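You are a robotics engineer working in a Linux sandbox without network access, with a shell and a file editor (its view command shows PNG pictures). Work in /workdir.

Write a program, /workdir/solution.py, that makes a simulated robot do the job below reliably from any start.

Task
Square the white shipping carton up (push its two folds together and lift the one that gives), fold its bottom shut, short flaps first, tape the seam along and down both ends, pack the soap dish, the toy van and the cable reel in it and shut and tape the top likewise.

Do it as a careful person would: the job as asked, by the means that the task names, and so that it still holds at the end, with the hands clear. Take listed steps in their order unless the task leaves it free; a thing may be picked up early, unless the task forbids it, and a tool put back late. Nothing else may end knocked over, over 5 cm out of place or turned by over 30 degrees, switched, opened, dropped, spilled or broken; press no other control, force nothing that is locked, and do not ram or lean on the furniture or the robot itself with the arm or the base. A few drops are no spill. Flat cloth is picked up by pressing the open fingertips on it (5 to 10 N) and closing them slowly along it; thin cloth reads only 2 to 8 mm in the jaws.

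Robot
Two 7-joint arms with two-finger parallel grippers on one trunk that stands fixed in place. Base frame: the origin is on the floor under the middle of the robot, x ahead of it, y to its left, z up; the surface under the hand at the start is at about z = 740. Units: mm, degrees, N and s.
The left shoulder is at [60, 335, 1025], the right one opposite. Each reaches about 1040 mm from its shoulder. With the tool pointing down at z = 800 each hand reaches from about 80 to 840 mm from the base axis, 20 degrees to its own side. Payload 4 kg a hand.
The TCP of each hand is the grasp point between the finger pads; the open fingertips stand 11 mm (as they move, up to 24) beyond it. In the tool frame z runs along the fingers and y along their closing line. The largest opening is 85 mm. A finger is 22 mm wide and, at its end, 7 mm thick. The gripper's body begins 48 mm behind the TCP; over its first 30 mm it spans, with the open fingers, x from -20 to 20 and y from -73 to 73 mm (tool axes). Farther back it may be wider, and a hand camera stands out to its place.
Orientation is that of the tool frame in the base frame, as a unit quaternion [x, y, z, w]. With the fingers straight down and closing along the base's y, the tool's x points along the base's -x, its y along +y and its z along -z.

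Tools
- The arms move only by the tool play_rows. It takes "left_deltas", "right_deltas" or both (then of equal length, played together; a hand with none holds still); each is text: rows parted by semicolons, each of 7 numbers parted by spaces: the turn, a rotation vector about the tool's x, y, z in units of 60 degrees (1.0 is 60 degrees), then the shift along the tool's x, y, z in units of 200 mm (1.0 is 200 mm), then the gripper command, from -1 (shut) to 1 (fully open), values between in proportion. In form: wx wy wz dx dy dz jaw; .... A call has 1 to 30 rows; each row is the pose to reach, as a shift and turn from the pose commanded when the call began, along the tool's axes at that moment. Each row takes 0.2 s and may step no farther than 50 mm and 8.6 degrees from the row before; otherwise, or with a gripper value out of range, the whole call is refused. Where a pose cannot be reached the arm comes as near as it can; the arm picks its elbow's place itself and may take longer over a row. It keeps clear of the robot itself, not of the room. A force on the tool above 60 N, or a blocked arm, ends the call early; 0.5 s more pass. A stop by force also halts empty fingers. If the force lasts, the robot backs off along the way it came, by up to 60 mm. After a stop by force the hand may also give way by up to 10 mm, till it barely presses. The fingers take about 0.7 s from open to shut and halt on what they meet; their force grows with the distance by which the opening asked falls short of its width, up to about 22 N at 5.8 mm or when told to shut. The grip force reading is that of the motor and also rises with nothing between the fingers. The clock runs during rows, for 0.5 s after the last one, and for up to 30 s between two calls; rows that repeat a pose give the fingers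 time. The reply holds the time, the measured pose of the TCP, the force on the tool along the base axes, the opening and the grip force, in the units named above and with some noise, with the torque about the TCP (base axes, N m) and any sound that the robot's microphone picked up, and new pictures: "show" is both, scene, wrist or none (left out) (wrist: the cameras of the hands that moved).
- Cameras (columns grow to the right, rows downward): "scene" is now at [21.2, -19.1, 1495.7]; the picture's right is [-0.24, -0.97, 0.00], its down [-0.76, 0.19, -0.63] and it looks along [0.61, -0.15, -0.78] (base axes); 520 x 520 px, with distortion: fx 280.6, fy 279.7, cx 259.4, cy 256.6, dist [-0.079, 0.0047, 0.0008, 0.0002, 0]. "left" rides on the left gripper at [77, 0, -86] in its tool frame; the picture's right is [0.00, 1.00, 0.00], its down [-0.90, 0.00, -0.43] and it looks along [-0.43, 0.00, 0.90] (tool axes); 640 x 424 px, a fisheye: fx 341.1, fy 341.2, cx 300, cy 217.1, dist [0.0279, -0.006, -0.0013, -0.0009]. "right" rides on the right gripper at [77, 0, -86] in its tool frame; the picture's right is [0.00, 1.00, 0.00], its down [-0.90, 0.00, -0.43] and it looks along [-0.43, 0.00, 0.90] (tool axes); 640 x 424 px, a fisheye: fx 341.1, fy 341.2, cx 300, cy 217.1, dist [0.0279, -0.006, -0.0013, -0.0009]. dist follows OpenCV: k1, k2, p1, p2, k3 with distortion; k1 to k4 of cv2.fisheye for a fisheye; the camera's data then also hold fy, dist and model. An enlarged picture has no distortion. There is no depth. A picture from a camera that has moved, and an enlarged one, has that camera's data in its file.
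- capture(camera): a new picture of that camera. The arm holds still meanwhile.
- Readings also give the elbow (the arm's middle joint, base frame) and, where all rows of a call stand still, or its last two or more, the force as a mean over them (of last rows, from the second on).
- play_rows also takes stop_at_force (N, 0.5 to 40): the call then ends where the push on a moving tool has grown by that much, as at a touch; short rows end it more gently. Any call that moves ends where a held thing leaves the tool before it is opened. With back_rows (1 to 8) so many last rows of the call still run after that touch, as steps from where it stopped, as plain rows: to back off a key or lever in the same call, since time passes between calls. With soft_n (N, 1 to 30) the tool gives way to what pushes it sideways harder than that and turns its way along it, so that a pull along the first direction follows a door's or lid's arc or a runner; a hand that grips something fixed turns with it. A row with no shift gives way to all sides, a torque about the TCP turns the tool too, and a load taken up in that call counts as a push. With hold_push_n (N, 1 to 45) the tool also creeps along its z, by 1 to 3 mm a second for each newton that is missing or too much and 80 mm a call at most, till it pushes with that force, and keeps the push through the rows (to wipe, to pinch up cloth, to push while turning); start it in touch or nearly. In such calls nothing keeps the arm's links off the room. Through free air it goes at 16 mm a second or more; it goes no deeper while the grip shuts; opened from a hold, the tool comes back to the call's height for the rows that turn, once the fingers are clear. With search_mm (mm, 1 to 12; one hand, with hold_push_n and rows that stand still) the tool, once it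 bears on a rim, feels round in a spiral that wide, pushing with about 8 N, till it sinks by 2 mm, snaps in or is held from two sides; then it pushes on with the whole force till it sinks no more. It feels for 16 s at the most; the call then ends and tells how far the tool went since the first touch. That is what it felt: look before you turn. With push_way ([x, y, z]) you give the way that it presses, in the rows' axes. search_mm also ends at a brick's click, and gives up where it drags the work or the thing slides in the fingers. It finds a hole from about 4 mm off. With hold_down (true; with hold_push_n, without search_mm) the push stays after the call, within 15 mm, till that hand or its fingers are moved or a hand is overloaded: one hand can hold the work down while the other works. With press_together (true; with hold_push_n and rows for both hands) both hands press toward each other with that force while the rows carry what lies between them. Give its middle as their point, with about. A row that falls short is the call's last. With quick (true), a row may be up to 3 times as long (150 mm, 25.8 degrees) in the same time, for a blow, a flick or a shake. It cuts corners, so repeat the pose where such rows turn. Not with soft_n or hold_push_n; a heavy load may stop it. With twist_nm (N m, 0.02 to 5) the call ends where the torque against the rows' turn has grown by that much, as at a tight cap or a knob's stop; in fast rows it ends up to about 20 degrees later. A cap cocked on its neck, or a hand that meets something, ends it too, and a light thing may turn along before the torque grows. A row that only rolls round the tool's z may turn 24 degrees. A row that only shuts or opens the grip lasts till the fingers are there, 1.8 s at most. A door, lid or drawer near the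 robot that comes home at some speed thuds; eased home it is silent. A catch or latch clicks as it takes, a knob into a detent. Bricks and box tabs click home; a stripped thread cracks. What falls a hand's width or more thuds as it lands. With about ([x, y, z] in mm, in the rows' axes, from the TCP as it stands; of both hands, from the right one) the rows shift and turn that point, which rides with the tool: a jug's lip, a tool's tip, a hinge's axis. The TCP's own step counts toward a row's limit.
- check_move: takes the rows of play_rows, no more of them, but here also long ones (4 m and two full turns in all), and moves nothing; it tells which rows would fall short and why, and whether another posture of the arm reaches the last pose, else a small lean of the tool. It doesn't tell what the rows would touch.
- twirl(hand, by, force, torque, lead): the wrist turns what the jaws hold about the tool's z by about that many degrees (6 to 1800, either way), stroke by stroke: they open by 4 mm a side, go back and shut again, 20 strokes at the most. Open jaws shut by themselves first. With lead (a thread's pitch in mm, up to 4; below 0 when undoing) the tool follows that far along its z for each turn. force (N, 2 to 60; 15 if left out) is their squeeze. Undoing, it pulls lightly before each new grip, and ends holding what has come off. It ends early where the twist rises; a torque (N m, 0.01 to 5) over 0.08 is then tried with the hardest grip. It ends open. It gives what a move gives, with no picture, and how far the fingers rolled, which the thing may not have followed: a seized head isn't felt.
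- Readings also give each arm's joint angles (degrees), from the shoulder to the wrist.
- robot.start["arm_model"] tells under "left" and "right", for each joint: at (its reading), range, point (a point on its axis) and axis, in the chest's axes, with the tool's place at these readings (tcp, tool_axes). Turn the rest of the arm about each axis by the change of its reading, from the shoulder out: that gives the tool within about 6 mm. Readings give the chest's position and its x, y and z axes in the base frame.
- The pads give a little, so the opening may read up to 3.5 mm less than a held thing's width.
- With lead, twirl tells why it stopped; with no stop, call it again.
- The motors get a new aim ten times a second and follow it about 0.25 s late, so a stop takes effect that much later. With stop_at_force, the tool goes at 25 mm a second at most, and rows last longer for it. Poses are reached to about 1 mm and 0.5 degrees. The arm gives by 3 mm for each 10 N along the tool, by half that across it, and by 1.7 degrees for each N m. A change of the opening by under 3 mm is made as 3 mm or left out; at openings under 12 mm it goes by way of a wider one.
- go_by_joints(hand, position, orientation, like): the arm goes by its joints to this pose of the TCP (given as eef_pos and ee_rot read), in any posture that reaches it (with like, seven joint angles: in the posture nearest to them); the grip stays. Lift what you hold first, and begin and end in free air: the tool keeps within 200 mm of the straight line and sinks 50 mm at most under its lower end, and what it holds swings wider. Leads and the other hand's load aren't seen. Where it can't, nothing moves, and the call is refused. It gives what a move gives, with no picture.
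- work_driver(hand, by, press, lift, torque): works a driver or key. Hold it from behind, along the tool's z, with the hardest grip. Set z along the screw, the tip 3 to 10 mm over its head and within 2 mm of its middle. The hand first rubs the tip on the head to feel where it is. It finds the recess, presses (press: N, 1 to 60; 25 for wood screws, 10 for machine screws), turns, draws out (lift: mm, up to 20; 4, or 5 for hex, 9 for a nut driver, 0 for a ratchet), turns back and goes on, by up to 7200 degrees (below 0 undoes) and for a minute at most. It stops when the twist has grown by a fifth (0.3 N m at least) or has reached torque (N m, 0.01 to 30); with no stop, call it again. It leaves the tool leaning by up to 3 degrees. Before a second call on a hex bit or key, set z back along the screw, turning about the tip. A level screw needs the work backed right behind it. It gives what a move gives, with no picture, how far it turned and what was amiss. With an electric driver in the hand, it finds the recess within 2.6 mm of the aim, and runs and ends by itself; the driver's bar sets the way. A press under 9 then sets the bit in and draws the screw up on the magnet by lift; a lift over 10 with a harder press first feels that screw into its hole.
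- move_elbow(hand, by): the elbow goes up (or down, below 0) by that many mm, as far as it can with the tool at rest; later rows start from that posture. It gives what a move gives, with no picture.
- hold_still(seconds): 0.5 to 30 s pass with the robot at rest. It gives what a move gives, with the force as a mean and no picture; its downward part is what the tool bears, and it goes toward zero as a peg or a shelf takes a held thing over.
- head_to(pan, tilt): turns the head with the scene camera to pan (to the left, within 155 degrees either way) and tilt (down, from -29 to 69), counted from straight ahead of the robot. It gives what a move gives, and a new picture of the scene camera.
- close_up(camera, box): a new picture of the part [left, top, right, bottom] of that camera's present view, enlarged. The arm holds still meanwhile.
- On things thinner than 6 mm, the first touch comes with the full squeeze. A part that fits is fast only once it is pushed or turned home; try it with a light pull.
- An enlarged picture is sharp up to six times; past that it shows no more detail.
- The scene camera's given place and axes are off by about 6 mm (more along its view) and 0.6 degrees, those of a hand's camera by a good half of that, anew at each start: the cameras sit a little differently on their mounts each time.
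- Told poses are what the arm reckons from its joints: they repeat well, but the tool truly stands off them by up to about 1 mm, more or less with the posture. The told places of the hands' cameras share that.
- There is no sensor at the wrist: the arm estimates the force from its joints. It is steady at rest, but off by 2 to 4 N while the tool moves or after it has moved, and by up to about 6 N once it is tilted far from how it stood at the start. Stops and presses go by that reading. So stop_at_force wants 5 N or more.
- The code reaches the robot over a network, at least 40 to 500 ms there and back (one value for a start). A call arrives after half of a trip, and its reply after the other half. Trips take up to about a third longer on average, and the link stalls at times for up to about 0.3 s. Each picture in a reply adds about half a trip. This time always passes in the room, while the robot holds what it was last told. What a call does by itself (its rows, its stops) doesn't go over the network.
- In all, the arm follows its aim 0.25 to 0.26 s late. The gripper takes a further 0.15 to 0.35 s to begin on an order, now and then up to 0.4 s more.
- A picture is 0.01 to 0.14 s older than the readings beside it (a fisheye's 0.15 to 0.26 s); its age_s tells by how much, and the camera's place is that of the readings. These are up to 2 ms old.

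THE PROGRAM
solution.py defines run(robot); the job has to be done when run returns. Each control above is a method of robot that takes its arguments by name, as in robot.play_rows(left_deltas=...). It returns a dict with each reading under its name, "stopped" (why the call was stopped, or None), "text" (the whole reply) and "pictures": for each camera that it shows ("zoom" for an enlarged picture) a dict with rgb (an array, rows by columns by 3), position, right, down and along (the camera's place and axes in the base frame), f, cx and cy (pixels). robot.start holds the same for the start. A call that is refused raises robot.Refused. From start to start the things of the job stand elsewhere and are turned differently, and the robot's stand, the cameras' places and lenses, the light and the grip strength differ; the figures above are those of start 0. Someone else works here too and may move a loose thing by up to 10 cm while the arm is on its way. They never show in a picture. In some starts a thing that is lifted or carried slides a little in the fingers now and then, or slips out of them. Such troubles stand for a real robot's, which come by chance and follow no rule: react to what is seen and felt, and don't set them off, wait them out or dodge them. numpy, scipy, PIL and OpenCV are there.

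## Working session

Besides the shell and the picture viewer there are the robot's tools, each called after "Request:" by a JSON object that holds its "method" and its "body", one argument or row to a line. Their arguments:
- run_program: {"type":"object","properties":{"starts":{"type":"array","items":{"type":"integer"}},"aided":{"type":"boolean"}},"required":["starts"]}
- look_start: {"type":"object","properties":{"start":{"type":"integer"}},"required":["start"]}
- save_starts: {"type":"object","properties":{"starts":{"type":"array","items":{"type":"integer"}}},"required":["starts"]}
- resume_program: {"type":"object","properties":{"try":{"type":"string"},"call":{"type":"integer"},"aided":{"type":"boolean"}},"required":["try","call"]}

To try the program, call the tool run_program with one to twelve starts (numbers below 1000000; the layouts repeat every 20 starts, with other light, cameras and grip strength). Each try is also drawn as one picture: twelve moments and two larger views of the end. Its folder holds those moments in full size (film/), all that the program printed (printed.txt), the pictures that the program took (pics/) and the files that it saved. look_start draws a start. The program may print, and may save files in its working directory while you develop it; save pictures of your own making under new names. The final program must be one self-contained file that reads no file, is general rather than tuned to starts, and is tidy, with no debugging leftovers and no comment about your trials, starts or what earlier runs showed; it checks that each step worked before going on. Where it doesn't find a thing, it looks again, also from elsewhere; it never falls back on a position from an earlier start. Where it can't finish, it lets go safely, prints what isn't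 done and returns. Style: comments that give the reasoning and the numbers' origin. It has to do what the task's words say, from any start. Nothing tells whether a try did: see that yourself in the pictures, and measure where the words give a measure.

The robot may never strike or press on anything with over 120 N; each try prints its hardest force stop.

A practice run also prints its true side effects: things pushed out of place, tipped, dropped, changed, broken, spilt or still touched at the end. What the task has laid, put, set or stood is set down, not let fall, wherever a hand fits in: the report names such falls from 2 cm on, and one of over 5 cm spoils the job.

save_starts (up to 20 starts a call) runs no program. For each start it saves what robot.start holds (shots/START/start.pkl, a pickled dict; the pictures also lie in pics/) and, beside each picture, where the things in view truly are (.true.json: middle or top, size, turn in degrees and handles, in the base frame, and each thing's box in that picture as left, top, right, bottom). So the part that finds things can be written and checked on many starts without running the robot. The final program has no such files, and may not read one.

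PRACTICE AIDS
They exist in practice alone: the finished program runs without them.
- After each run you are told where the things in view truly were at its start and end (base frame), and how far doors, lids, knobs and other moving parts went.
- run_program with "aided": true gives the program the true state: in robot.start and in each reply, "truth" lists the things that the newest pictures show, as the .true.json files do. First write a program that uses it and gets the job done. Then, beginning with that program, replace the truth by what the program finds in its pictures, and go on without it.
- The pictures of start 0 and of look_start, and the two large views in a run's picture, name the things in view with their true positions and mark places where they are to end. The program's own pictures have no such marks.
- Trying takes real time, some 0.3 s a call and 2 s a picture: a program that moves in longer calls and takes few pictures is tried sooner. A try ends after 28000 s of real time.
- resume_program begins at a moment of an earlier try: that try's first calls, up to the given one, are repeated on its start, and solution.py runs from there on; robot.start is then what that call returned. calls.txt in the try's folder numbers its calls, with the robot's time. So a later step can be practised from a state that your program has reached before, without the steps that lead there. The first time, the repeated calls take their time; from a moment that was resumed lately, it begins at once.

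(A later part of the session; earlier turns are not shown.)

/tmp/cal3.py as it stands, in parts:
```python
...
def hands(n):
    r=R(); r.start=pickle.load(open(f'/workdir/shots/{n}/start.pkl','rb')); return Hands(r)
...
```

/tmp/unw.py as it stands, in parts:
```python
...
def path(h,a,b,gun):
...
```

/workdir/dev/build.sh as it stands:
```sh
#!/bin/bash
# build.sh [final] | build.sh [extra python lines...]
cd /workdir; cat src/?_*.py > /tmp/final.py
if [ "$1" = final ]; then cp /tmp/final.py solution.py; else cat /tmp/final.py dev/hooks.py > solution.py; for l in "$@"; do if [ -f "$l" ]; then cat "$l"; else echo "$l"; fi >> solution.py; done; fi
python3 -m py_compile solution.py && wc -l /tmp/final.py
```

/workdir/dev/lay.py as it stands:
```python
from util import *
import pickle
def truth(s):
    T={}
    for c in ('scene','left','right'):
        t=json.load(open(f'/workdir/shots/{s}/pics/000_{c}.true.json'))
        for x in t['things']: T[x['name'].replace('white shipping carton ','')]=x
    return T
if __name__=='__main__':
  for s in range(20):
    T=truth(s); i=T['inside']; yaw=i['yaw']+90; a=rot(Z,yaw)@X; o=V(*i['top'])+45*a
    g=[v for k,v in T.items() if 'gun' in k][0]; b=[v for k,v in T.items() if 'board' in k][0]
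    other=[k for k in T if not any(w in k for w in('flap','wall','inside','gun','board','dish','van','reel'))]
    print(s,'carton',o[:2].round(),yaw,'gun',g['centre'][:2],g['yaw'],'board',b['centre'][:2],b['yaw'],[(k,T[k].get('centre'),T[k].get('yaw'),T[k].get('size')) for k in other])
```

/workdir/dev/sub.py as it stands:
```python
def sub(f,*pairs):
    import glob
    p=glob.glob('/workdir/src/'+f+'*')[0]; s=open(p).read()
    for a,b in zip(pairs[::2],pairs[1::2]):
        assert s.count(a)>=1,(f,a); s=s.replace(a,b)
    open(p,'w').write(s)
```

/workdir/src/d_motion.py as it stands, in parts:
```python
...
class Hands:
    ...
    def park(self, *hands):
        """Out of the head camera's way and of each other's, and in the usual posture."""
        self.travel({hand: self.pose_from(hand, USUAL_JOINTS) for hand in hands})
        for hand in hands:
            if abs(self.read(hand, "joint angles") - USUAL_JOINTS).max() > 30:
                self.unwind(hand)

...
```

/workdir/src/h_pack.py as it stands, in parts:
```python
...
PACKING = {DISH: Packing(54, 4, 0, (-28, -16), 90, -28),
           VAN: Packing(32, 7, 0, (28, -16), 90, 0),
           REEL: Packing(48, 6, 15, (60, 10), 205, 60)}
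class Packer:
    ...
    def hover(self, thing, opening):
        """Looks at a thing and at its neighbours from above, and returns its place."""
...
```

```bash
cd /workdir; ls runs/042_start2 | grep -v "^loc\|^state"; ls runs/042_start2/film | head -20; cat runs/042_start12/printed.txt | cut -c1-250; sed -n 68,100p runs/042_start2/log.txt | cut -c1-220; sed -n 92,125p runs/042_start12/log.txt | cut -c1-220
```

```text
calls.txt
film
film.png
log.txt
pics
printed.txt
solution.py
00_0s.png
01_49s.png
02_151s.png
03_263s.png
04_340s.png
05_374s.png
06_427s.png
07_462s.png
08_493s.png
09_514s.png
10_537s.png
11_544s.png
Trouble: the tape gun does not settle in the hand
Trouble: stopped in row 4 (left hand): the held thing left the tool; the commanded pose is now the measured one
Trouble: right hand out of reach, approached as far as the arm can: row 13 (row 13: joint 6, 7 at its end (1 is at the shoulder); short by 1.0 mm and 5.0 degrees)
Trouble: right hand out of reach, approached as far as the arm can: row 3 (row 3: joint 6, 7 at its end (1 is at the shoulder); short by 10.0 mm and 0.0 degrees)
Trouble: right hand out of reach, approached as far as the arm can: row 3 (row 3: joint 6, 7 at its end (1 is at the shoulder); short by 11.0 mm and 0.0 degrees)
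Trouble: right hand out of reach, approached as far as the arm can: row 2 (row 2: joint 6, 7 at its end (1 is at the shoulder); short by 9.0 mm and 0.0 degrees)
Trouble: right hand out of reach, approached as far as the arm can: row 2 (row 2: joint 6, 7 at its end (1 is at the shoulder); short by 10.0 mm and 0.0 degrees)
FAIL 10 pack the toy van
82 t210 travel | L p[372 511 961] e[-1.2 -0.9 -0.6] F[1.0 0.1 -0.6] M[-0.0 0.1 0.0] w85 q[-24 13 7 109 -2 59 -155]
  LOC 17 tape gun 1 guess [411 534 7] seen [411.1 534.6 7.1] 1.00 err [-2.9 -0.4 0.1]
85 t214 fetch | L p[372 512 818] e[-1.3 -0.6 0.5] F[-0.2 -0.8 0.6] M[0.1 0.0 0.1] w55 q[-25 28 7 121 -6 31 -150]
86 t216 fetch | L p[373 512 772] e[-0.7 -0.7 0.3] F[0.7 0.0 0.3] M[-0.1 0.1 -0.0] w55 q[-27 34 5 123 -7 23 -150]
87 t218 grip | L p[373 512 772] e[-0.7 -0.8 0.5] F[1.6 -0.4 0.5] M[-0.0 0.3 -0.1] w22 q[-27 34 5 123 -7 23 -150]
89 t222 fetch | L p[372 512 922] e[-1.1 -0.5 0.1] F[0.0 -1.3 -5.2] M[-0.1 0.2 -0.1] w22 q[-24 16 8 113 -3 52 -154]
   TEXT 90 heard: thud / stopped in row 7 (left hand): the held thing left the tool; the commanded pose is now the measured one
!! TROUBLE 90 seat:1007 travel:520 go:1454 go:479 stopped in row 7 (left hand): the held thing left the tool; the commanded pose is now the measured one
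90 t224 travel | L p[373 480 1171] e[0.0 0.0 0.0] F[0.6 0.8 -1.9] M[-0.2 0.2 0.0] w0 q[-18 4 8 79 -0 96 -155]
91 t225 grip | L p[372 480 1171] e[-0.1 0.3 -0.1] F[0.8 0.3 -1.7] M[-0.1 0.1 0.0] w0 q[-18 4 8 79 -0 96 -155]
93 t228 retreat | L p[373 479 1211] e[0.4 -0.4 0.4] F[1.0 0.9 -2.2] M[-0.2 0.1 -0.1] w0 q[-18 5 9 70 -1 104 -154] | R p[399 -330 1141] e[-0.2 -0.2 0.6] F[-1.6 0.0 -1.2] M[-0.0 -0.1 -0.1] w0 q[-13 4 -14 85 1 91 -1]
94 t230 travel | R p[399 -330 1100] e[-0.6 -0.1 0.2] F[0.0 0.6 0.5] M[-0.0 0.0 0.1] w0 q[-13 4 -14 92 1 84 -1]
95 t235 travel | L p[400 430 1100] e[-0.4 -0.5 -0.4] F[0.3 0.0 -0.1] M[-0.1 0.0 0.1] w0 q[-21 6 -5 90 1 84 16]
96 t238 travel | L p[518 157 1035] e[-0.7 -0.7 -0.6] F[0.7 -0.4 1.3] M[-0.1 -0.0 0.1] w0 q[10 33 -3 65 -13 92 -54] | R p[301 -38 1036] e[-0.1 0.4 0.1] F[0.2 -0.2 -0.7] M[0.0 0.1 0.0] w0 q[11 0 -41 112 4 51 -12]
  LOC 18 Box 121.5 90 50 2 guess [410 60 42] seen [410.6 62.7 42.8] 0.64 err [2.1 2.2 -1.2]
100 t243 travel | L p[400 430 1100] e[-0.4 0.3 0.4] F[-0.2 -1.3 -0.9] M[0.2 -0.1 -0.1] w0 q[-17 6 0 90 -0 84 17] | R p[400 -330 1100] e[0.3 -0.5 -0.2] F[0.2 -0.5 -1.1] M[0.0 0.2 0.1] w0 q[-12 4 -12 92 1 84 -1]
101 t246 JOINTS left [400 430 1100] [-46 8 -34 90 4 84 12]
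102 t247 travel | L p[400 430 1100] e[-0.3 -0.2 -0.5] F[-0.2 -0.4 -0.1] M[-0.0 0.0 -0.1] w0 q[-46 8 -34 90 4 84 12] | R p[400 -330 1100] e[0.0 0.1 0.0] F[0.5 0.1 -1.5] M[-0.0 0.3 -0.1] w0 q[-11 4 -12 92 1 84 -1]
  LOC 19 tape gun 1 guess [411 535 7] seen [289.4 285.2 245.6] 0.56 err [-66.6 -142.8 177.6]
106 t255 travel | L p[290 328 962] e[-0.3 -0.8 -0.3] F[0.1 -0.1 0.0] M[-0.0 0.1 0.0] w85 q[-48 -4 -44 126 -4 57 -60]
  LOC 20 tape gun 1 guess [289 285 246] seen [289.8 269.8 247.2] 0.41 err [-66.2 -158.2 179.2]
109 t260 travel | L p[400 430 1100] e[-0.2 0.3 -0.2] F[1.1 0.8 -0.2] M[-0.1 -0.1 0.1] w85 q[-48 8 -36 90 4 84 12] | R p[400 -330 1100] e[0.0 0.1 0.1] F[0.7 -1.2 -1.5] M[0.2 0.2 0.0] w0 q[-11 4 -12 92 1 84 -1]
  LOC 21 tape gun 1 guess [289 285 246] seen [289.3 285.2 245.5] 0.56 err [-66.7 -142.8 177.5]
113 t266 travel | L p[290 328 962] e[-0.4 -0.5 0.0] F[-0.2 0.2 0.0] M[0.1 -0.1 -0.0] w85 q[-48 -5 -44 127 -4 57 -59]
  LOC 22 tape gun 1 guess [289 285 246] seen [289.7 270.0 247.2] 0.41 err [-66.3 -158.0 179.2]
116 t271 travel | L p[400 430 1100] e[-0.2 0.2 -0.2] F[-0.1 -0.8 -0.9] M[0.1 -0.1 -0.1] w85 q[-44 8 -32 89 4 84 12] | R p[400 -330 1100] e[0.0 0.1 0.1] F[0.2 -1.5 -0.8] M[0.2 0.2 0.1] w0 q[-11 4 -12 92 1 84 -1]
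  LOC 23 tape gun 1 guess [289 285 246] seen [289.4 285.3 245.6] 0.56 err [-66.6 -142.7 177.6]
120 t278 travel | L p[290 328 962] e[-0.5 -0.6 0.3] F[-0.6 0.4 0.0] M[-0.1 -0.1 0.1] w85 q[-48 -5 -44 126 -4 57 -59]
  LOC 24 tape gun 1 guess [289 285 246] seen [289.6 269.9 247.2] 0.41 err [-66.4 -158.1 179.2]
123 t283 travel | L p[400 430 1100] e[-0.3 0.0 -0.1] F[-0.7 -1.0 0.3] M[0.0 -0.1 -0.1] w85 q[-44 7 -32 90 4 84 12] | R p[400 -330 1100] e[0.0 0.1 0.1] F[-0.4 -0.3 -0.3] M[0.1 0.1 -0.0] w0 q[-11 4 -12 92 1 84 -1]
  LOC 25 tape gun 1 guess [289 285 246] seen [289.4 285.3 245.6] 0.56 err [-66.6 -142.7 177.6]
127 t289 travel | L p[290 328 962] e[-0.5 -0.7 0.5] F[-0.4 0.6 -0.3] M[-0.2 -0.1 0.1] w85 q[-47 -5 -43 127 -4 57 -59]
  LOC 26 tape gun 1 guess [289 285 246] seen [289.6 269.8 247.2] 0.41 err [-66.4 -158.2 179.2]
  GUN {'centre': [406.0, 88.0, 1100.0], 'yaw': -75.0, 'tilt': 30, 'handles': [[368.0, 162.0, 1147.0]]} model centre [407.8 81.8 1121.9] [406.8 85.8 1147.0]
  LOC 19 tape gun 1 guess [0 0 20 0] seen [1.0 11.3 30.7 -32.1] 0.93
111 t257 travel | R p[445 -18 1160] e[0.0 0.6 0.2] F[-1.3 -0.6 2.9] M[-0.1 -0.2 0.2] w0 q[4 22 -26 68 -20 85 -103]
112 t261 seat | R p[438 7 1103] e[0.1 -0.4 0.8] F[0.7 -2.7 4.7] M[0.2 -0.1 0.3] w0 q[7 23 -26 77 -20 74 -101]
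113 t262 seat | R p[448 -31 1158] e[-0.3 -0.6 -0.1] F[-0.4 0.2 1.5] M[0.0 -0.1 0.2] w0 q[3 21 -25 69 -20 86 -101]
114 t263 travel | L p[379 120 1150] e[-0.7 0.4 0.1] F[-0.8 -1.3 -4.5] M[0.4 -0.1 -0.0] w22 q[23 10 -13 77 2 93 -141]
115 t266 travel | R p[400 -330 1100] e[-0.3 0.0 0.4] F[-2.0 0.9 2.2] M[-0.1 -0.2 0.1] w0 q[-24 5 -25 92 2 84 -2]
  GUN {'centre': [406.0, 88.0, 1100.0], 'yaw': -75.0, 'tilt': 30, 'handles': [[368.0, 162.0, 1147.0]]} model centre [407.8 81.8 1121.9] [406.8 85.8 1147.0]
  LOC 20 tape gun 1 guess [0 0 20 0] seen [0.6 11.2 30.9 -31.7] 0.93
!! TROUBLE 118 run:1507 attempt:1408 tape:1161 seat:1019 the tape gun does not settle in the hand
119 t270 grip | L p[379 120 1150] e[-0.7 0.3 0.2] F[-0.2 -0.7 -4.0] M[0.3 0.0 0.0] w22 q[23 10 -13 77 2 93 -141]
121 t273 retreat | L p[379 120 1191] e[-0.6 0.2 0.6] F[-0.3 -1.6 -6.8] M[0.4 0.1 -0.1] w22 q[24 10 -12 68 2 101 -141] | R p[400 -330 1141] e[0.1 0.5 0.7] F[-2.1 -0.6 -0.4] M[0.1 -0.3 -0.0] w0 q[-23 4 -25 85 2 91 -2]
122 t274 travel | R p[400 -330 1100] e[-0.4 0.2 -0.1] F[-0.3 0.0 2.1] M[-0.0 -0.1 0.1] w0 q[-23 5 -25 92 2 84 -2]
123 t278 travel | L p[406 452 890] e[-0.8 0.1 0.7] F[-0.8 -0.5 -3.8] M[0.1 0.1 0.0] w22 q[-8 20 15 115 -7 46 -158]
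124 t282 put_back | L p[378 449 790] e[3.2 0.5 18.2] F[-3.1 -1.7 42.7] M[0.1 -0.2 0.1] w22 q[-14 30 10 127 -14 22 -151]
125 t284 grip | L p[377 449 790] e[1.7 0.2 18.2] F[-0.4 0.2 -0.3] M[0.0 -0.2 -0.0] w56 q[-14 30 10 128 -14 22 -150]
127 t287 put_back | L p[375 449 893] e[-0.7 0.3 0.7] F[-0.5 -0.6 -1.7] M[0.0 -0.3 -0.0] w56 q[-6 16 18 120 -7 44 -157]
128 t293 travel | L p[400 430 1100] e[-0.3 0.2 -0.1] F[-1.1 -0.8 -2.1] M[0.1 -0.2 -0.0] w56 q[-10 6 8 91 -1 84 17]
129 t296 JOINTS left [400 430 1099] [-48 8 -36 90 5 84 11]
130 t299 travel | L p[514 194 1036] e[-0.0 -0.0 -0.2] F[-0.7 0.7 -1.5] M[-0.1 -0.2 0.1] w0 q[-8 34 -29 68 -0 90 -63] | R p[306 -13 1036] e[-0.8 0.8 -0.1] F[-1.3 0.3 2.2] M[-0.0 -0.1 0.2] w0 q[7 5 -51 108 10 51 -17]
  LOC 21 Box 121.5 90 50 2 guess [410 90 45] seen [404.0 91.3 47.2] 0.78 err [-3.5 -2.2 1.2]
134 t304 travel | L p[400 430 1100] e[-0.1 0.3 -0.1] F[0.2 -0.5 -1.8] M[0.2 -0.2 0.1] w0 q[-43 7 -30 90 3 84 13] | R p[400 -330 1100] e[-0.4 -0.3 -0.1] F[-1.9 1.2 1.1] M[-0.2 -0.2 0.2] w0 q[-20 4 -22 92 2 84 -2]
135 t309 travel | L p[375 448 961] e[-0.3 -0.2 -0.6] F[-1.0 -0.7 -1.1] M[0.2 -0.2 0.1] w85 q[-34 11 -15 112 3 58 -169]
  LOC 22 tape gun 1 guess [413 469 6] seen [419.9 470.2 6.0] 1.00 err [-3.1 -0.8 1.0]
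138 t313 fetch | L p[382 448 817] e[0.2 -0.6 0.1] F[0.8 1.1 -0.5] M[-0.2 0.0 0.1] w55 q[-21 27 -1 124 0 29 -166]
139 t315 fetch | L p[382 449 772] e[-0.4 -0.4 -0.3] F[-0.4 -1.5 -0.8] M[0.2 -0.1 -0.2] w55 q[-17 34 4 126 -7 21 -158]
140 t317 grip | L p[381 449 772] e[-0.6 -0.5 -0.3] F[-1.0 -1.9 -0.9] M[0.4 -0.1 -0.1] w22 q[-18 34 4 126 -7 21 -158]
142 t321 fetch | L p[381 449 922] e[-0.5 -0.2 0.4] F[-0.2 -0.2 -5.4] M[-0.1 0.3 0.1] w22 q[-11 14 12 116 -4 51 -161]
   TEXT 143 heard: thud / stopped in row 4 (left hand): the held thing left the tool; the commanded pose is now the measured one
!! TROUBLE 143 seat:1007 travel:520 go:1454 go:479 stopped in row 4 (left hand): the held thing left the tool; the commanded pose is now the measured one
143 t323 travel | L p[382 449 1059] e[0.0 0.0 0.0] F[-0.7 -0.2 -1.2] M[0.0 -0.1 0.0] w0 q[-8 5 13 99 -1 76 -164]
144 t324 grip | L p[382 449 1059] e[0.0 0.0 0.1] F[-0.5 0.0 -1.2] M[-0.1 -0.1 0.0] w0 q[-8 5 13 99 -1 76 -164]
146 t326 retreat | L p[382 449 1099] e[-0.3 -0.1 0.0] F[-0.3 -0.3 -2.0] M[0.0 0.0 0.0] w0 q[-8 4 13 93 -1 83 -164] | R p[399 -330 1140] e[-0.3 -0.1 0.0] F[0.6 1.2 -0.1] M[-0.1 0.0 0.1] w0 q[-20 4 -21 85 2 91 -2]
147 t328 travel | R p[400 -330 1100] e[0.4 -0.3 0.0] F[-0.2 1.5 2.2] M[-0.2 -0.0 0.2] w0 q[-19 5 -21 92 2 84 -2]
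```

```bash
cd /workdir; for r in 042_start5 042_start11 041_start16 042_start6; do echo "== $r"; awk '/^== 4/,/^== 5/' runs/$r/log.txt | cut -c1-250 | sed 's/M\[[^]]*\] //g; s/q\[[^]]*\]//g'; done
```

```text
== 042_start5
== 4 fold the long bottom flaps
62 t167 travel | L p[460 245 1037] e[0.4 -0.3 0.8] F[0.8 1.1 0.4] w0  | R p[460 -47 1036] e[-0.1 -0.4 0.5] F[0.0 0.4 -1.3] w0 
  LOC 14 Box 121.5 90 0 2 guess [460 99 90] seen [456.4 97.4 90.0] 0.63 err [-4.6 -2.7 0.0]
66 t172 bring_to | L p[459 241 906] e[-0.3 0.1 -0.1] F[0.3 0.7 0.2] w0  | R p[461 -42 905] e[0.0 -0.2 -0.5] F[1.3 0.8 -0.8] w0 
67 t174 squeeze | L p[460 220 906] e[0.5 4.5 0.4] F[0.4 6.9 0.6] w0  | R p[461 -21 906] e[0.6 -4.4 0.2] F[0.2 -8.8 1.4] w0 
68 t180 bring_to | L p[525 182 966] e[-0.4 -0.2 0.2] F[0.8 0.2 -1.6] w0  | R p[314 -22 966] e[-0.4 -0.4 0.3] F[1.3 0.3 -1.4] w0 
69 t184 travel | L p[309 196 1076] e[-0.0 0.4 0.1] F[-0.6 -0.2 -0.3] w0  | R p[530 -34 1075] e[-0.6 0.2 -0.4] F[1.5 0.2 -0.9] w0 
  LOC 15 Box 121.5 90 0 2 guess [420 80 44] seen [420.0 85.3 43.6] 0.59 err [-0.6 6.7 -0.4]
73 t189 fold_long_flaps | L p[368 134 985] e[-2.2 2.6 -1.1] F[-5.1 4.2 -1.2] w0  | R p[472 25 986] e[3.2 -4.1 -0.1] F[5.8 -6.5 -1.1] w0 
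74 t190 fold_long_flaps | L p[371 131 984] e[-2.3 2.6 -0.7] F[-5.6 5.1 -0.6] w0  | R p[469 28 984] e[3.5 -4.1 -0.3] F[5.8 -6.9 -1.7] w0 
75 t191 fold_long_flaps | L p[375 127 982] e[-1.9 2.5 -0.3] F[-4.8 5.1 0.1] w0  | R p[466 33 982] e[3.6 -2.9 0.1] F[5.1 -5.7 -1.2] w0 
76 t194 fold_long_flaps | L p[398 103 940] e[1.1 -0.8 2.5] F[1.1 -0.2 4.2] w0  | R p[443 58 945] e[-0.4 1.4 8.1] F[1.0 -1.1 10.6] w0 
78 t208 fold_long_flaps | L p[359 144 1004] e[0.2 0.0 -0.2] F[1.1 0.1 1.2] w0  | R p[481 17 1003] e[-0.0 0.2 -0.0] F[-0.1 0.1 -1.2] w0 
!! TROUBLE 78 run:1507 attempt:1408 shut_long_flaps:879 fold_long_flaps:873 the long flaps did not both lie flat
79 t210 retreat | L p[349 153 1042] e[0.1 -0.2 0.5] F[0.1 0.5 -0.3] w0  | R p[490 7 1041] e[0.1 -0.1 0.1] F[0.0 -0.5 -1.3] w0 
80 t212 travel | R p[400 -330 1101] e[-0.5 -0.2 0.6] F[1.0 -0.9 -1.4] w0 
81 t216 travel | L p[400 430 1100] e[0.3 0.1 -0.4] F[0.5 -1.0 0.0] w0 
82 t219 travel | L p[526 181 1036] e[0.5 -0.4 -0.1] F[0.3 0.4 -0.6] w0  | R p[314 -21 1036] e[-0.5 0.6 0.2] F[1.4 0.7 -0.5] w0 
  LOC 16 Box 121.5 90 50 2 guess [420 80 44] seen [405.6 91.4 44.4] 0.79 err [-5.1 1.7 -0.6]
86 t224 bring_to | L p[506 191 906] e[-0.4 0.4 0.2] F[-0.4 1.2 0.6] w0  | R p[305 -7 906] e[0.0 0.3 -0.0] F[1.3 0.5 -0.5] w0 
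87 t225 squeeze | L p[492 176 906] e[3.3 3.1 0.5] F[5.9 5.0 1.7] w0  | R p[320 7 906] e[-2.3 -2.6 -0.0] F[-6.6 -4.7 2.1] w0 
88 t230 bring_to | L p[525 182 966] e[0.1 0.5 0.6] F[-0.3 -0.2 -1.4] w0  | R p[314 -22 967] e[-0.4 -0.0 0.7] F[1.4 1.1 0.3] w0 
89 t234 travel | L p[308 196 1076] e[-0.2 0.3 0.2] F[-0.2 0.7 1.1] w0  | R p[530 -34 1076] e[0.2 -0.1 0.2] F[0.0 -0.1 -0.7] w0 
  LOC 17 Box 121.5 90 50 2 guess [420 80 44] seen [420.9 81.2 44.9] 0.57 err [-1.7 4.5 0.9]
93 t240 fold_long_flaps | L p[370 132 987] e[0.0 0.3 0.4] F[1.3 -1.0 -0.3] w0  | R p[469 29 986] e[-0.1 -0.0 0.8] F[0.9 0.3 -1.2] w0 
94 t241 fold_long_flaps | L p[374 129 984] e[0.2 0.4 -0.5] F[1.1 0.4 -0.5] w0  | R p[466 33 985] e[-0.2 0.3 0.4] F[0.2 1.0 -1.2] w0 
95 t242 fold_long_flaps | L p[377 124 983] e[0.2 -0.0 0.4] F[1.4 1.0 0.0] w0  | R p[462 36 982] e[0.0 -0.0 0.3] F[0.4 0.9 -0.4] w0 
96 t244 fold_long_flaps | L p[397 104 940] e[0.3 0.3 2.4] F[-2.0 1.6 6.2] w0  | R p[444 56 940] e[0.5 -0.3 3.2] F[2.4 -1.7 3.5] w0 
98 t258 fold_long_flaps | L p[358 144 1004] e[-0.1 0.5 -0.1] F[0.9 -1.2 -0.3] w0  | R p[481 17 1004] e[0.4 -0.2 0.5] F[0.5 -0.4 -1.8] w0 
-- done 4 call 99 t258 bbf=53 fbf=53 lbf=89 lw=87 rbf=90 err[-0 1 0]
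== 5 tape the bottom
== 042_start11
== 4 fold the long bottom flaps
63 t167 travel | L p[455 252 1036] e[-0.2 0.6 -0.2] F[1.3 0.7 -0.4] w0  | R p[454 -41 1034] e[-1.1 0.1 -1.5] F[0.3 -1.7 -0.1] w0 
  LOC 14 Box 121.5 90 0 2 guess [455 105 90] seen [453.5 111.7 89.8] 0.81 err [-2.5 1.8 -0.2]
67 t172 bring_to | L p[454 247 906] e[-0.5 0.7 -0.1] F[1.3 1.5 -1.6] w0  | R p[454 -36 905] e[-1.1 0.1 -1.1] F[-0.7 -3.1 -0.2] w0 
68 t174 squeeze | L p[455 226 906] e[-0.1 4.5 0.3] F[1.5 9.5 -1.4] w0  | R p[454 -15 905] e[-0.6 -4.0 -0.5] F[-0.6 -10.2 1.5] w0 
69 t180 bring_to | L p[518 159 966] e[-0.7 0.9 0.6] F[0.7 1.3 -2.0] w0  | R p[300 -38 966] e[-1.1 0.1 -0.0] F[0.7 -3.2 -1.7] w0 
70 t184 travel | L p[302 181 1076] e[-0.2 1.6 0.1] F[1.4 1.0 -1.3] w0  | R p[516 -57 1074] e[-0.5 0.6 -1.5] F[-2.1 -2.2 -0.4] w0 
  LOC 15 Box 121.5 90 0 2 guess [410 60 42] seen [408.0 60.6 41.4] 0.64 err [-1.4 2.0 -1.6]
74 t189 fold_long_flaps | L p[359 117 986] e[-2.5 3.9 -0.4] F[-4.4 6.1 -1.5] w0  | R p[460 4 985] e[2.7 -4.1 -1.0] F[5.6 -7.9 0.7] w0 
75 t190 fold_long_flaps | L p[362 114 984] e[-2.6 4.0 -0.5] F[-4.3 6.3 -1.5] w0  | R p[457 7 983] e[3.0 -4.2 -1.2] F[5.9 -8.4 0.1] w0 
76 t192 fold_long_flaps | L p[367 109 982] e[-1.6 3.0 -0.1] F[-2.6 5.1 -0.4] w0  | R p[453 11 981] e[2.0 -3.5 -0.6] F[3.4 -8.0 -0.4] w0 
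77 t194 fold_long_flaps | L p[388 85 940] e[-0.0 0.5 2.5] F[1.7 1.1 3.4] w0  | R p[432 37 946] e[-0.7 1.3 9.3] F[-1.9 -3.4 16.6] w0 
79 t209 fold_long_flaps | L p[350 127 1004] e[-0.5 0.8 0.3] F[1.3 -0.3 -0.8] w0  | R p[468 -5 1002] e[-0.8 0.2 -1.9] F[-1.0 0.0 -0.5] w0 
!! TROUBLE 79 run:1507 attempt:1408 shut_long_flaps:879 fold_long_flaps:873 the long flaps did not both lie flat
80 t211 retreat | L p[342 136 1043] e[-0.1 0.8 1.0] F[0.7 1.5 -1.6] w0  | R p[477 -15 1040] e[-0.7 0.3 -1.0] F[-0.5 -2.3 -1.9] w0 
81 t214 travel | R p[400 -330 1101] e[-0.1 0.5 0.6] F[0.5 -1.3 -2.2] w0 
82 t218 travel | L p[401 432 1100] e[1.0 1.7 -0.2] F[0.0 0.8 -1.0] w0 
83 t221 JOINTS left [400 430 1100] [-48 8 -36 90 5 84 11]
84 t223 travel | L p[519 158 1035] e[-0.1 -0.4 -0.6] F[0.1 2.0 -1.0] w0  | R p[300 -38 1036] e[-0.9 0.3 -0.0] F[-1.0 0.4 0.7] w0 
  LOC 16 Box 121.5 90 50 2 guess [410 60 42] seen [396.6 74.3 41.3] 0.72 err [-1.9 1.5 -0.7]
88 t228 bring_to | L p[503 168 906] e[0.4 0.1 0.2] F[0.2 1.0 -1.0] w0  | R p[290 -19 905] e[-0.9 -0.4 -0.5] F[-1.9 -1.2 -1.4] w0 
89 t230 squeeze | L p[487 154 906] e[2.6 2.5 -0.0] F[5.6 5.1 -1.3] w0  | R p[306 -5 905] e[-3.1 -2.4 -1.0] F[-5.6 -5.3 3.6] w0 
90 t234 bring_to | L p[519 158 966] e[0.2 0.4 0.6] F[0.6 0.8 -1.9] w0  | R p[301 -38 965] e[-0.0 -0.4 -0.9] F[0.1 -0.9 -1.4] w0 
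91 t238 travel | L p[302 179 1076] e[-0.5 0.1 -0.1] F[1.6 1.4 -1.0] w0  | R p[516 -57 1075] e[-0.5 0.8 -0.9] F[-0.6 -2.5 0.0] w0 
  LOC 17 Box 121.5 90 50 2 guess [410 60 42] seen [410.0 59.4 40.8] 0.56 err [-0.6 1.6 -1.2]
95 t244 fold_long_flaps | L p[362 113 986] e[0.3 -0.0 0.3] F[0.9 1.8 -0.5] w0  | R p[457 8 985] e[-0.5 0.2 -1.0] F[0.3 -2.4 -0.7] w0 
96 t245 fold_long_flaps | L p[365 110 985] e[-0.0 -0.3 0.3] F[0.6 2.5 0.3] w0  | R p[454 12 983] e[-0.6 0.5 -0.9] F[-0.8 -2.1 -1.2] w0 
97 t246 fold_long_flaps | L p[369 106 982] e[0.1 0.5 -0.6] F[1.3 1.6 0.6] w0  | R p[450 16 980] e[-0.4 0.7 -1.4] F[-0.8 -1.4 -0.8] w0 
98 t249 fold_long_flaps | L p[388 85 940] e[0.1 0.5 2.2] F[0.2 4.3 5.4] w0  | R p[432 35 940] e[0.2 -0.8 3.0] F[1.5 -5.2 7.4] w0 
100 t262 fold_long_flaps | L p[351 126 1004] e[-0.1 -0.4 -0.1] F[1.5 0.7 -1.1] w0  | R p[468 -5 1002] e[-0.6 0.2 -0.9] F[-0.2 -1.5 1.0] w0 
-- done 4 call 101 t262 bbf=53 fbf=53 lbf=89 lw=87 rbf=97 err[2 0 0]
== 5 tape the bottom
== 041_start16
== 4 fold the long bottom flaps
60 t140 travel | L p[441 255 1036] e[-0.8 0.6 0.1] F[0.4 0.0 1.4] w0  | R p[468 -38 1036] e[-0.1 -0.3 -0.3] F[0.3 -0.1 1.1] w0 
  LOC 14 Box 121.5 90 0 2 guess [455 109 95] seen [453.4 100.0 94.8] 0.51 err [-2.8 -10.4 -1.2]
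64 t143 bring_to | L p[440 241 906] e[-1.0 0.5 -0.3] F[1.1 0.8 1.4] w0  | R p[465 -40 906] e[-0.3 0.6 -0.4] F[0.3 0.8 0.9] w0 
65 t145 squeeze | L p[444 221 906] e[0.1 5.1 0.3] F[1.1 10.7 1.4] w0  | R p[464 -20 906] e[1.0 -4.5 -0.4] F[0.6 -8.7 2.0] w0 
66 t151 bring_to | L p[498 158 967] e[-0.7 0.6 0.8] F[2.0 1.5 -0.5] w0  | R p[281 -38 966] e[0.1 -0.4 0.2] F[0.3 0.0 -0.2] w0 
67 t154 travel | L p[282 181 1076] e[-1.0 1.4 0.1] F[2.0 2.1 1.4] w0  | R p[497 -58 1075] e[0.7 -0.4 -0.8] F[-0.6 -0.8 1.3] w0 
  LOC 15 Box 121.5 90 0 2 guess [390 60 42] seen [393.9 55.7 43.0] 0.54 err [1.5 -1.9 -0.0]
71 t159 fold_long_flaps | L p[340 117 986] e[-2.1 3.2 -0.7] F[-3.8 6.8 -2.4] w0  | R p[440 4 985] e[3.2 -3.6 -0.5] F[4.2 -4.7 0.1] w0 
72 t159 fold_long_flaps | L p[342 113 984] e[-2.8 3.2 -1.0] F[-3.9 6.9 1.8] w0  | R p[438 7 984] e[4.4 -4.0 0.2] F[5.4 -4.7 1.0] w0 
73 t160 fold_long_flaps | L p[347 108 982] e[-2.1 2.6 -0.1] F[-2.2 6.2 -0.4] w0  | R p[434 12 983] e[3.0 -3.3 1.0] F[4.5 -3.8 1.6] w0 
74 t163 fold_long_flaps | L p[368 84 940] e[0.6 -0.2 2.2] F[1.8 0.7 6.2] w0  | R p[412 37 946] e[0.3 1.4 9.5] F[-1.1 0.0 16.6] w0 
76 t176 fold_long_flaps | L p[330 127 1004] e[-0.6 1.2 0.1] F[3.1 0.0 1.3] w0  | R p[449 -6 1003] e[0.3 -0.3 -0.2] F[0.1 0.6 2.2] w0 
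-- done 4 call 77 t176 bbf=38 fbf=53 lbf=90 lw=87 rbf=90 
== 5 tape the bottom
== 042_start6
== 4 fold the long bottom flaps
64 t159 travel | L p[454 251 1036] e[-0.6 0.0 -0.0] F[1.2 0.5 0.6] w0  | R p[455 -42 1035] e[0.1 -0.8 -0.5] F[0.5 -0.8 1.1] w0 
  LOC 14 Box 121.5 90 0 2 guess [455 105 90] seen [453.6 105.1 90.4] 0.61 err [-1.4 0.5 -0.6]
68 t163 bring_to | L p[454 247 906] e[-0.5 0.2 0.1] F[1.0 0.2 0.1] w0  | R p[455 -36 905] e[0.3 -0.1 -0.5] F[0.9 0.7 1.1] w0 
69 t164 squeeze | L p[456 225 906] e[0.5 4.0 0.5] F[0.3 8.4 1.1] w0  | R p[456 -16 906] e[1.4 -4.9 -0.2] F[0.2 -8.9 2.6] w0 
70 t170 bring_to | L p[519 158 966] e[-0.2 0.5 0.2] F[-1.6 -0.1 0.2] w0  | R p[301 -39 966] e[-0.6 -0.7 -0.0] F[1.3 -0.3 -0.7] w0 
71 t174 travel | L p[303 179 1075] e[0.2 0.1 -0.3] F[0.8 -0.5 0.3] w0  | R p[516 -58 1075] e[0.0 -0.7 -0.6] F[0.2 0.0 0.3] w0 
  LOC 15 Box 121.5 90 0 2 guess [410 60 42] seen [410.9 59.7 42.5] 0.57 err [0.5 0.1 -0.5]
75 t179 fold_long_flaps | L p[360 116 985] e[-2.4 2.1 -1.1] F[-5.2 6.4 -1.0] w0  | R p[461 4 986] e[3.6 -4.1 0.5] F[5.9 -5.0 -0.3] w0 
76 t180 fold_long_flaps | L p[362 112 984] e[-2.6 2.4 -0.8] F[-5.8 6.0 0.1] w0  | R p[458 7 984] e[4.2 -4.1 -0.5] F[5.5 -5.6 -1.0] w0 
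77 t180 fold_long_flaps | L p[366 108 982] e[-2.5 2.3 -0.8] F[-3.4 5.3 0.3] w0  | R p[454 12 983] e[3.6 -3.1 1.0] F[3.9 -5.7 0.2] w0 
78 t183 fold_long_flaps | L p[388 85 941] e[-0.1 0.1 3.4] F[-2.1 2.2 6.6] w0  | R p[434 34 942] e[1.4 -1.3 4.6] F[-0.1 -2.9 9.0] w0 
80 t196 fold_long_flaps | L p[351 126 1004] e[0.2 0.0 0.1] F[1.5 -0.3 0.3] w0  | R p[469 -6 1004] e[0.6 -0.5 0.6] F[1.2 0.4 0.4] w0 
-- done 4 call 81 t196 bbf=52 fbf=52 lbf=91 lw=87 rbf=90 
== 5 tape the bottom
```

```bash
cd /workdir; sed -i 's/Pool(8)/Pool(2)/' dev/mock.py; K='ik|arm|leaf|gun' timeout 550 python3 dev/mock.py 3 10 14 19 2>&1 | cut -c1-260 | tail -30; dev/build.sh; awk 'length>100' src/*.py
```

```text
('square the carton', 'armarm') 4 (12, 3, 'open_up', 'square', '<lambda>', '[423. 142. 902.][  -9.   25.  -34.  112.   -0.   41. -113.]')
('fold the short bottom flaps', 'armarm') 4 (2, 3, 'fold_short_flaps', 'one', 'mapstar', '[455. 171. 915.][   7.   26.  -20.  101.   11.   55. -122.]')
('tape the bottom', 'gun-fingers') 4 (-14, 3, 'seat', 'tape', 'one', '[ 380.  120. 1150.][  17.   11.  -20.   76.    4.   94. -142.]')
('tape the bottom', 'armarm') 4 (1, 3, 'hold_down', 'lay_strip', 'tape', '[ 529.  188. 1100.][112. -51.  89. 106.  -3.  40.  23.]')
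('pack the soap dish', 'ik-right') 2 (-539, 3, 'grip', 'pick', 'pack', '[ 691. -145.  773.][  76.   88.   91.   93.   99.  -99. -172.]')
('pack the toy van', 'ik-right') 2 (-408, 3, 'pick', 'pack', 'one', '[ 607. -135.  779.][  72.   95.  105.  112.   87. -114. -172.]')
('fold the short top flaps', 'armarm') 4 (2, 3, 'fold_short_flaps', 'one', 'mapstar', '[455. 171. 847.][  21.   30.   -1.  107.    1.   43. -113.]')
('tape the top', 'gun-fingers') 4 (-14, 3, 'seat', 'tape', 'one', '[ 380.  120. 1150.][   8.   12.  -33.   76.    6.   94. -145.]')
('tape the top', 'armarm') 4 (1, 3, 'hold_down', 'lay_strip', 'tape', '[ 529.  188. 1032.][116. -75.  76. 112.  42.  41. -12.]')
('pack the cable reel', 'ik-right') 1 (-453, 19, 'set_down', 'pack', 'one', '[445. 165. 829.][ 103.   84.  103.  103.   87. -114. -172.]')
1481 /tmp/final.py
```

```bash
cd /workdir; K='ik|j7|wrist' N=4 timeout 550 python3 dev/mock.py 3 10 14 19 2>&1 | cut -c1-200 | tail -30; sed -n 189,200p runs/042_start3/log.txt | cut -c1-260; python3 - <<'E'
import sys; sys.path.insert(0,'dev')
from lay import truth
for n in range(20):
    t={**truth(n+20),**truth(n)}
    print(n,*[(k[:4],[int(v) for v in t[k]['centre'][:2]],int(t[k]['yaw'])) for k in ('soap dish','toy van','cable reel','carton leaflet') if k in t])
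E
```

```text
('pack the toy van', 'ik-right')
     2
     (-408, 3, 'pick', 'pack', 'one', '[ 607. -135.  779.][  72.   95.  105.  112.   87. -114. -172.]')
     (-136, 19, 'travel', 'approach', 'hover', '[ 427. -305. 1050.][  43.   65.  140.  121.  131. -114. -172.]')
('pack the toy van', 'j7-right')
     2
     (3, 3, 'travel', 'approach', 'hover', '[ 559.  -57. 1050.][  57.   60.  101.   57.  111. -114. -172.]')
     (3, 19, 'travel', 'approach', 'hover', '[ 436. -226. 1050.][  62.   60.  123.   96.  126. -114. -172.]')
('tape the top', 'j7-left')
     4
     (3, 3, 'fetch', 'tape', 'one', '[433. 453. 926.][ -26.   20.  -10.  107.    4.   54. -172.]')
     (3, 10, 'fetch', 'tape', 'one', '[413. 313. 853.][ -12.   24.  -18.  119.   12.   38. -172.]')
     (4, 14, 'fetch', 'tape', 'one', '[406. 524. 787.][ -32.   35.   -4.  115.    5.   30. -171.]')
     (5, 19, 'travel', 'seat', 'tape', '[ 393.  364. 1170.][-28.   4. -24.  80.   2.  96. 170.]')
('lay it down turn', 'wrist-right')
     2
     (253, 10, 'roll_over', 'quarter_turn', 'one', '[434. -98. 840.][-33.  61. -45. 142.  33. -37.  92.]')
     (258, 19, 'roll_over', 'quarter_turn', 'one', '[434. -48. 840.][-13.  54. -31. 142.  35. -50.  76.]')
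('stand it top up turn', 'wrist-right')
     1
     (256, 10, 'roll_over', 'quarter_turn', 'one', '[434. -98. 820.][-27.  61. -34. 142.  41. -44.  84.]')
('stand it top up turn', 'j7-left')
     1
     (6, 10, 'roll_over', 'quarter_turn', 'one', '[434. 208. 820.][-67.  79. -63. 137. -24.  -8. 169.]')
('pack the cable reel', 'j7-right')
     1
     (3, 19, 'travel', 'approach', 'hover', '[ 377. -211. 1050.][  69.   54.  127.  108.  128. -114. -172.]')
('pack the cable reel', 'ik-right')
     1
     (-453, 19, 'set_down', 'pack', 'one', '[445. 165. 829.][ 103.   84.  103.  103.   87. -114. -172.]')
== 9 pack the soap dish
202 t448 travel | R p[690 -145 914] e[-0.6 -0.3 0.5] F[0.9 -1.0 -0.8] M[0.2 -0.1 -0.1] w76 q[36 68 80 44 -67 99 -90]
  LOC 29 soap dish 1 guess [691 -144 82] seen [695.6 -141.1 82.5] 1.00 err [4.6 3.9 179.5]
  LOC 30 toy van 1 guess [608 -133 81] seen [610.5 -128.4 85.2] 0.68 err [3.5 6.6 182.2]
  LOC 31 cable reel 1 guess [534 -125 3] seen [538.8 -121.8 2.8] 1.00 err [5.8 4.2 99.8]
205 t450 pick | R p[695 -141 818] e[-0.4 -0.1 0.1] F[1.7 -0.2 -0.8] M[0.0 0.1 0.1] w76 q[38 75 78 50 -70 91 -87]
206 t453 pick | R p[695 -142 774] e[-0.2 -0.4 0.5] F[0.5 -1.0 -1.7] M[0.2 -0.2 0.1] w76 q[39 78 75 52 -71 86 -86]
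207 t455 grip | R p[695 -141 774] e[-0.2 -0.3 0.8] F[1.9 -1.2 -0.6] M[0.2 0.0 0.1] w54 q[39 78 75 52 -71 86 -86]
209 t458 pick | R p[695 -142 824] e[-0.3 -0.6 0.4] F[0.6 -0.5 -1.4] M[0.2 0.0 -0.2] w54 q[38 74 77 50 -69 91 -87]
   TEXT 210 right hand out of reach, approached as far as the arm can: row 6 (row 6: joint 4, 6 at its end (1 is at the shoulder); short by 4.0 mm and 3.0 degrees)
!! TROUBLE 210 approach:584 travel:520 go:1454 go:477 right hand out of reach, approached as far as the arm can: row 6 (row 6: joint 4, 6 at its end (1 is at the shoulder); short by 4.0 mm and 3.0 degrees)
210 t462 travel | L p[402 427 1099] e[0.0 0.0 0.0] F[-2.9 0.5 -0.8] M[-0.1 -0.6 -0.1] w85 q[-39 7 -26 90 3 84 10] | R p[692 -137 1049] e[0.0 0.0 0.0] F[0.9 -1.3 -1.8] M[0.3 -0.0 -0.1] w54 q[19 62 97 3 -96 117 -108]
0 ('soap', [538, -370], -170) ('toy ', [523, -286], -170) ('cabl', [510, -212], -170)
1 ('soap', [546, -284], -121) ('toy ', [473, -240], -121) ('cabl', [409, -201], -121) ('cart', [765, 146], -83)
2 ('soap', [599, -202], -105) ('toy ', [517, -181], -105) ('cabl', [445, -162], -105) ('cart', [696, 157], -90)
3 ('soap', [691, -145], -97) ('toy ', [607, -135], -97) ('cabl', [533, -126], -97)
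4 ('soap', [461, -168], 7) ('toy ', [470, -252], 7) ('cabl', [479, -327], 7) ('cart', [692, 93], -92)
5 ('soap', [567, -134], -61) ('toy ', [492, -175], -61) ('cabl', [426, -211], -61)
6 ('soap', [435, -443], 177) ('toy ', [440, -359], 177) ('cabl', [445, -284], 177)
7 ('soap', [660, -284], -122) ('toy ', [588, -240], -122) ('cabl', [524, -200], -122) ('cart', [729, 163], -89)
8 ('soap', [431, -410], -170) ('toy ', [416, -326], -170) ('cabl', [402, -252], -170) ('cart', [750, 50], -90)
9 ('soap', [558, -192], 10) ('toy ', [572, -276], 10) ('cabl', [585, -350], 10) ('cart', [771, 103], -97)
10 ('soap', [473, -321], 70) ('toy ', [553, -350], 70) ('cabl', [624, -375], 70) ('cart', [786, 23], -89)
11 ('soap', [596, -184], -80) ('toy ', [512, -199], -80) ('cabl', [438, -211], -80)
12 ('soap', [433, -96], -8) ('toy ', [420, -180], -8) ('cabl', [410, -254], -8) ('cart', [712, 254], -91)
13 ('soap', [497, -267], 39) ('toy ', [550, -333], 39) ('cabl', [597, -392], 39) ('cart', [783, 90], -91)
14 ('soap', [513, -115], -37) ('toy ', [462, -183], -37) ('cabl', [417, -243], -37) ('cart', [721, 148], -90)
15 ('soap', [484, -229], 3) ('toy ', [489, -314], 3) ('cabl', [493, -389], 3) ('cart', [800, 12], -98)
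16 ('soap', [348, -179], 53) ('toy ', [416, -229], 53) ('cabl', [477, -274], 53) ('cart', [684, 45], -89)
17 ('soap', [473, -66], 6) ('toy ', [482, -151], 6) ('cabl', [490, -226], 6) ('cart', [708, 77], -92)
18 ('soap', [522, -303], 94) ('toy ', [607, -297], 94) ('cabl', [681, -292], 94) ('cart', [738, 22], -87)
19 ('soap', [510, -323], -102) ('toy ', [427, -305], -102) ('cabl', [353, -290], -102) ('cart', [752, -8], -70)
```

```bash
cd /workdir; python3 - <<'E'
import sys; sys.path.insert(0,'dev')
from sub import sub
sub('h','''        hands, width = self.hands, PACKING[thing].width
        place = self.hover(thing, width + 22)
''','''        hands, width = self.hands, PACKING[thing].width
        hands.park("right")
        place = self.hover(thing, width + 22)
''')
E
K='ik-r|j7-r' N=6 timeout 570 python3 dev/mock.py 3 19 18 16 12 8 7 1 2>&1 | cut -c1-200 | tail -40
```

```text
     (3, 18, 'travel', 'approach', 'approach', '[ 455.  -63. 1050.][   6.  104. -172.  106.  -87. -114.  172.]')
('move fold the long bottom flaps', 'j7-right')
     1
     (3, 18, 'bring_to', 'one', 'mapstar', '[ 455.  -40. 1003.][ -15.   63. -104.   90. -121.  -85. -172.]')
('move fold the long bottom flaps', 'ik-right')
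     1
     (-118, 18, 'bring_to', 'one', 'mapstar', '[311. -29. 906.][  44.   10.   -1.  126. -172.  -24. -172.]')
('fold the long bottom flaps', 'ik-right')
     1
     (-798, 18, 'travel', 'approach', 'approach', '[ 516.  -58. 1076.][  13.  123.   -0.    5. -172. -114. -172.]')
('fold the long bottom flaps', 'j7-right')
     1
     (3, 18, 'travel', 'approach', 'approach', '[ 301.  -38. 1008.][ -51.   10.  -95.  119. -172.  -42. -172.]')
('tape the bottom', 'ik-right')
     1
     (-782, 18, 'travel', 'park', 'tape', '[ 469.   -5. 1050.][  27.  123.  -13.    5. -172. -114. -172.]')
('tape the bottom', 'j7-right')
     1
     (3, 18, 'travel', 'park', 'tape', '[ 469.   -5. 1050.][  27.  123.  -13.    5. -172. -114. -172.]')
('lay it down turn', 'j7-right')
     1
     (3, 16, 'roll_over', 'quarter_turn', 'one', '[442. -17. 884.][-123.  -59. -107.  130. -109.  100.  172.]')
('lay it down turn', 'ik-right')
     1
     (-42, 16, 'roll_over', 'quarter_turn', 'one', '[434. -48. 840.][-115.  -80.  -97.  139. -131.  114.  172.]')
('stand it top up turn', 'j7-right')
     1
     (3, 16, 'roll_over', 'quarter_turn', 'one', '[446. -17. 860.][-137.  -48. -131.  126. -102.   80.  172.]')
('stand it top up turn', 'ik-right')
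     1
     (-44, 16, 'roll_over', 'quarter_turn', 'one', '[434. -48. 820.][-114.  -83. -100.  139. -135.  114.  172.]')
('spread the top flaps', 'j7-right')
     1
     (3, 16, 'spread_long_flaps', 'one', 'mapstar', '[392. 105. 980.][-78. -71. -70.  86. -67.  85. 172.]')
('pack the soap dish', 'j7-right')
     1
     (7, 16, 'travel', 'park', 'pick', '[ 362.  105. 1016.][-73. -65. -71.  85. -60.  85. 168.]')
('pack the toy van', 'j7-right')
     1
     (5, 16, 'pick', 'pack', 'one', '[ 416. -229.  779.][  -0.   37.  -22.  120.   28.   28. -170.]')
```

```bash
cd /workdir; dev/build.sh
```

```text
1482 /tmp/final.py
```

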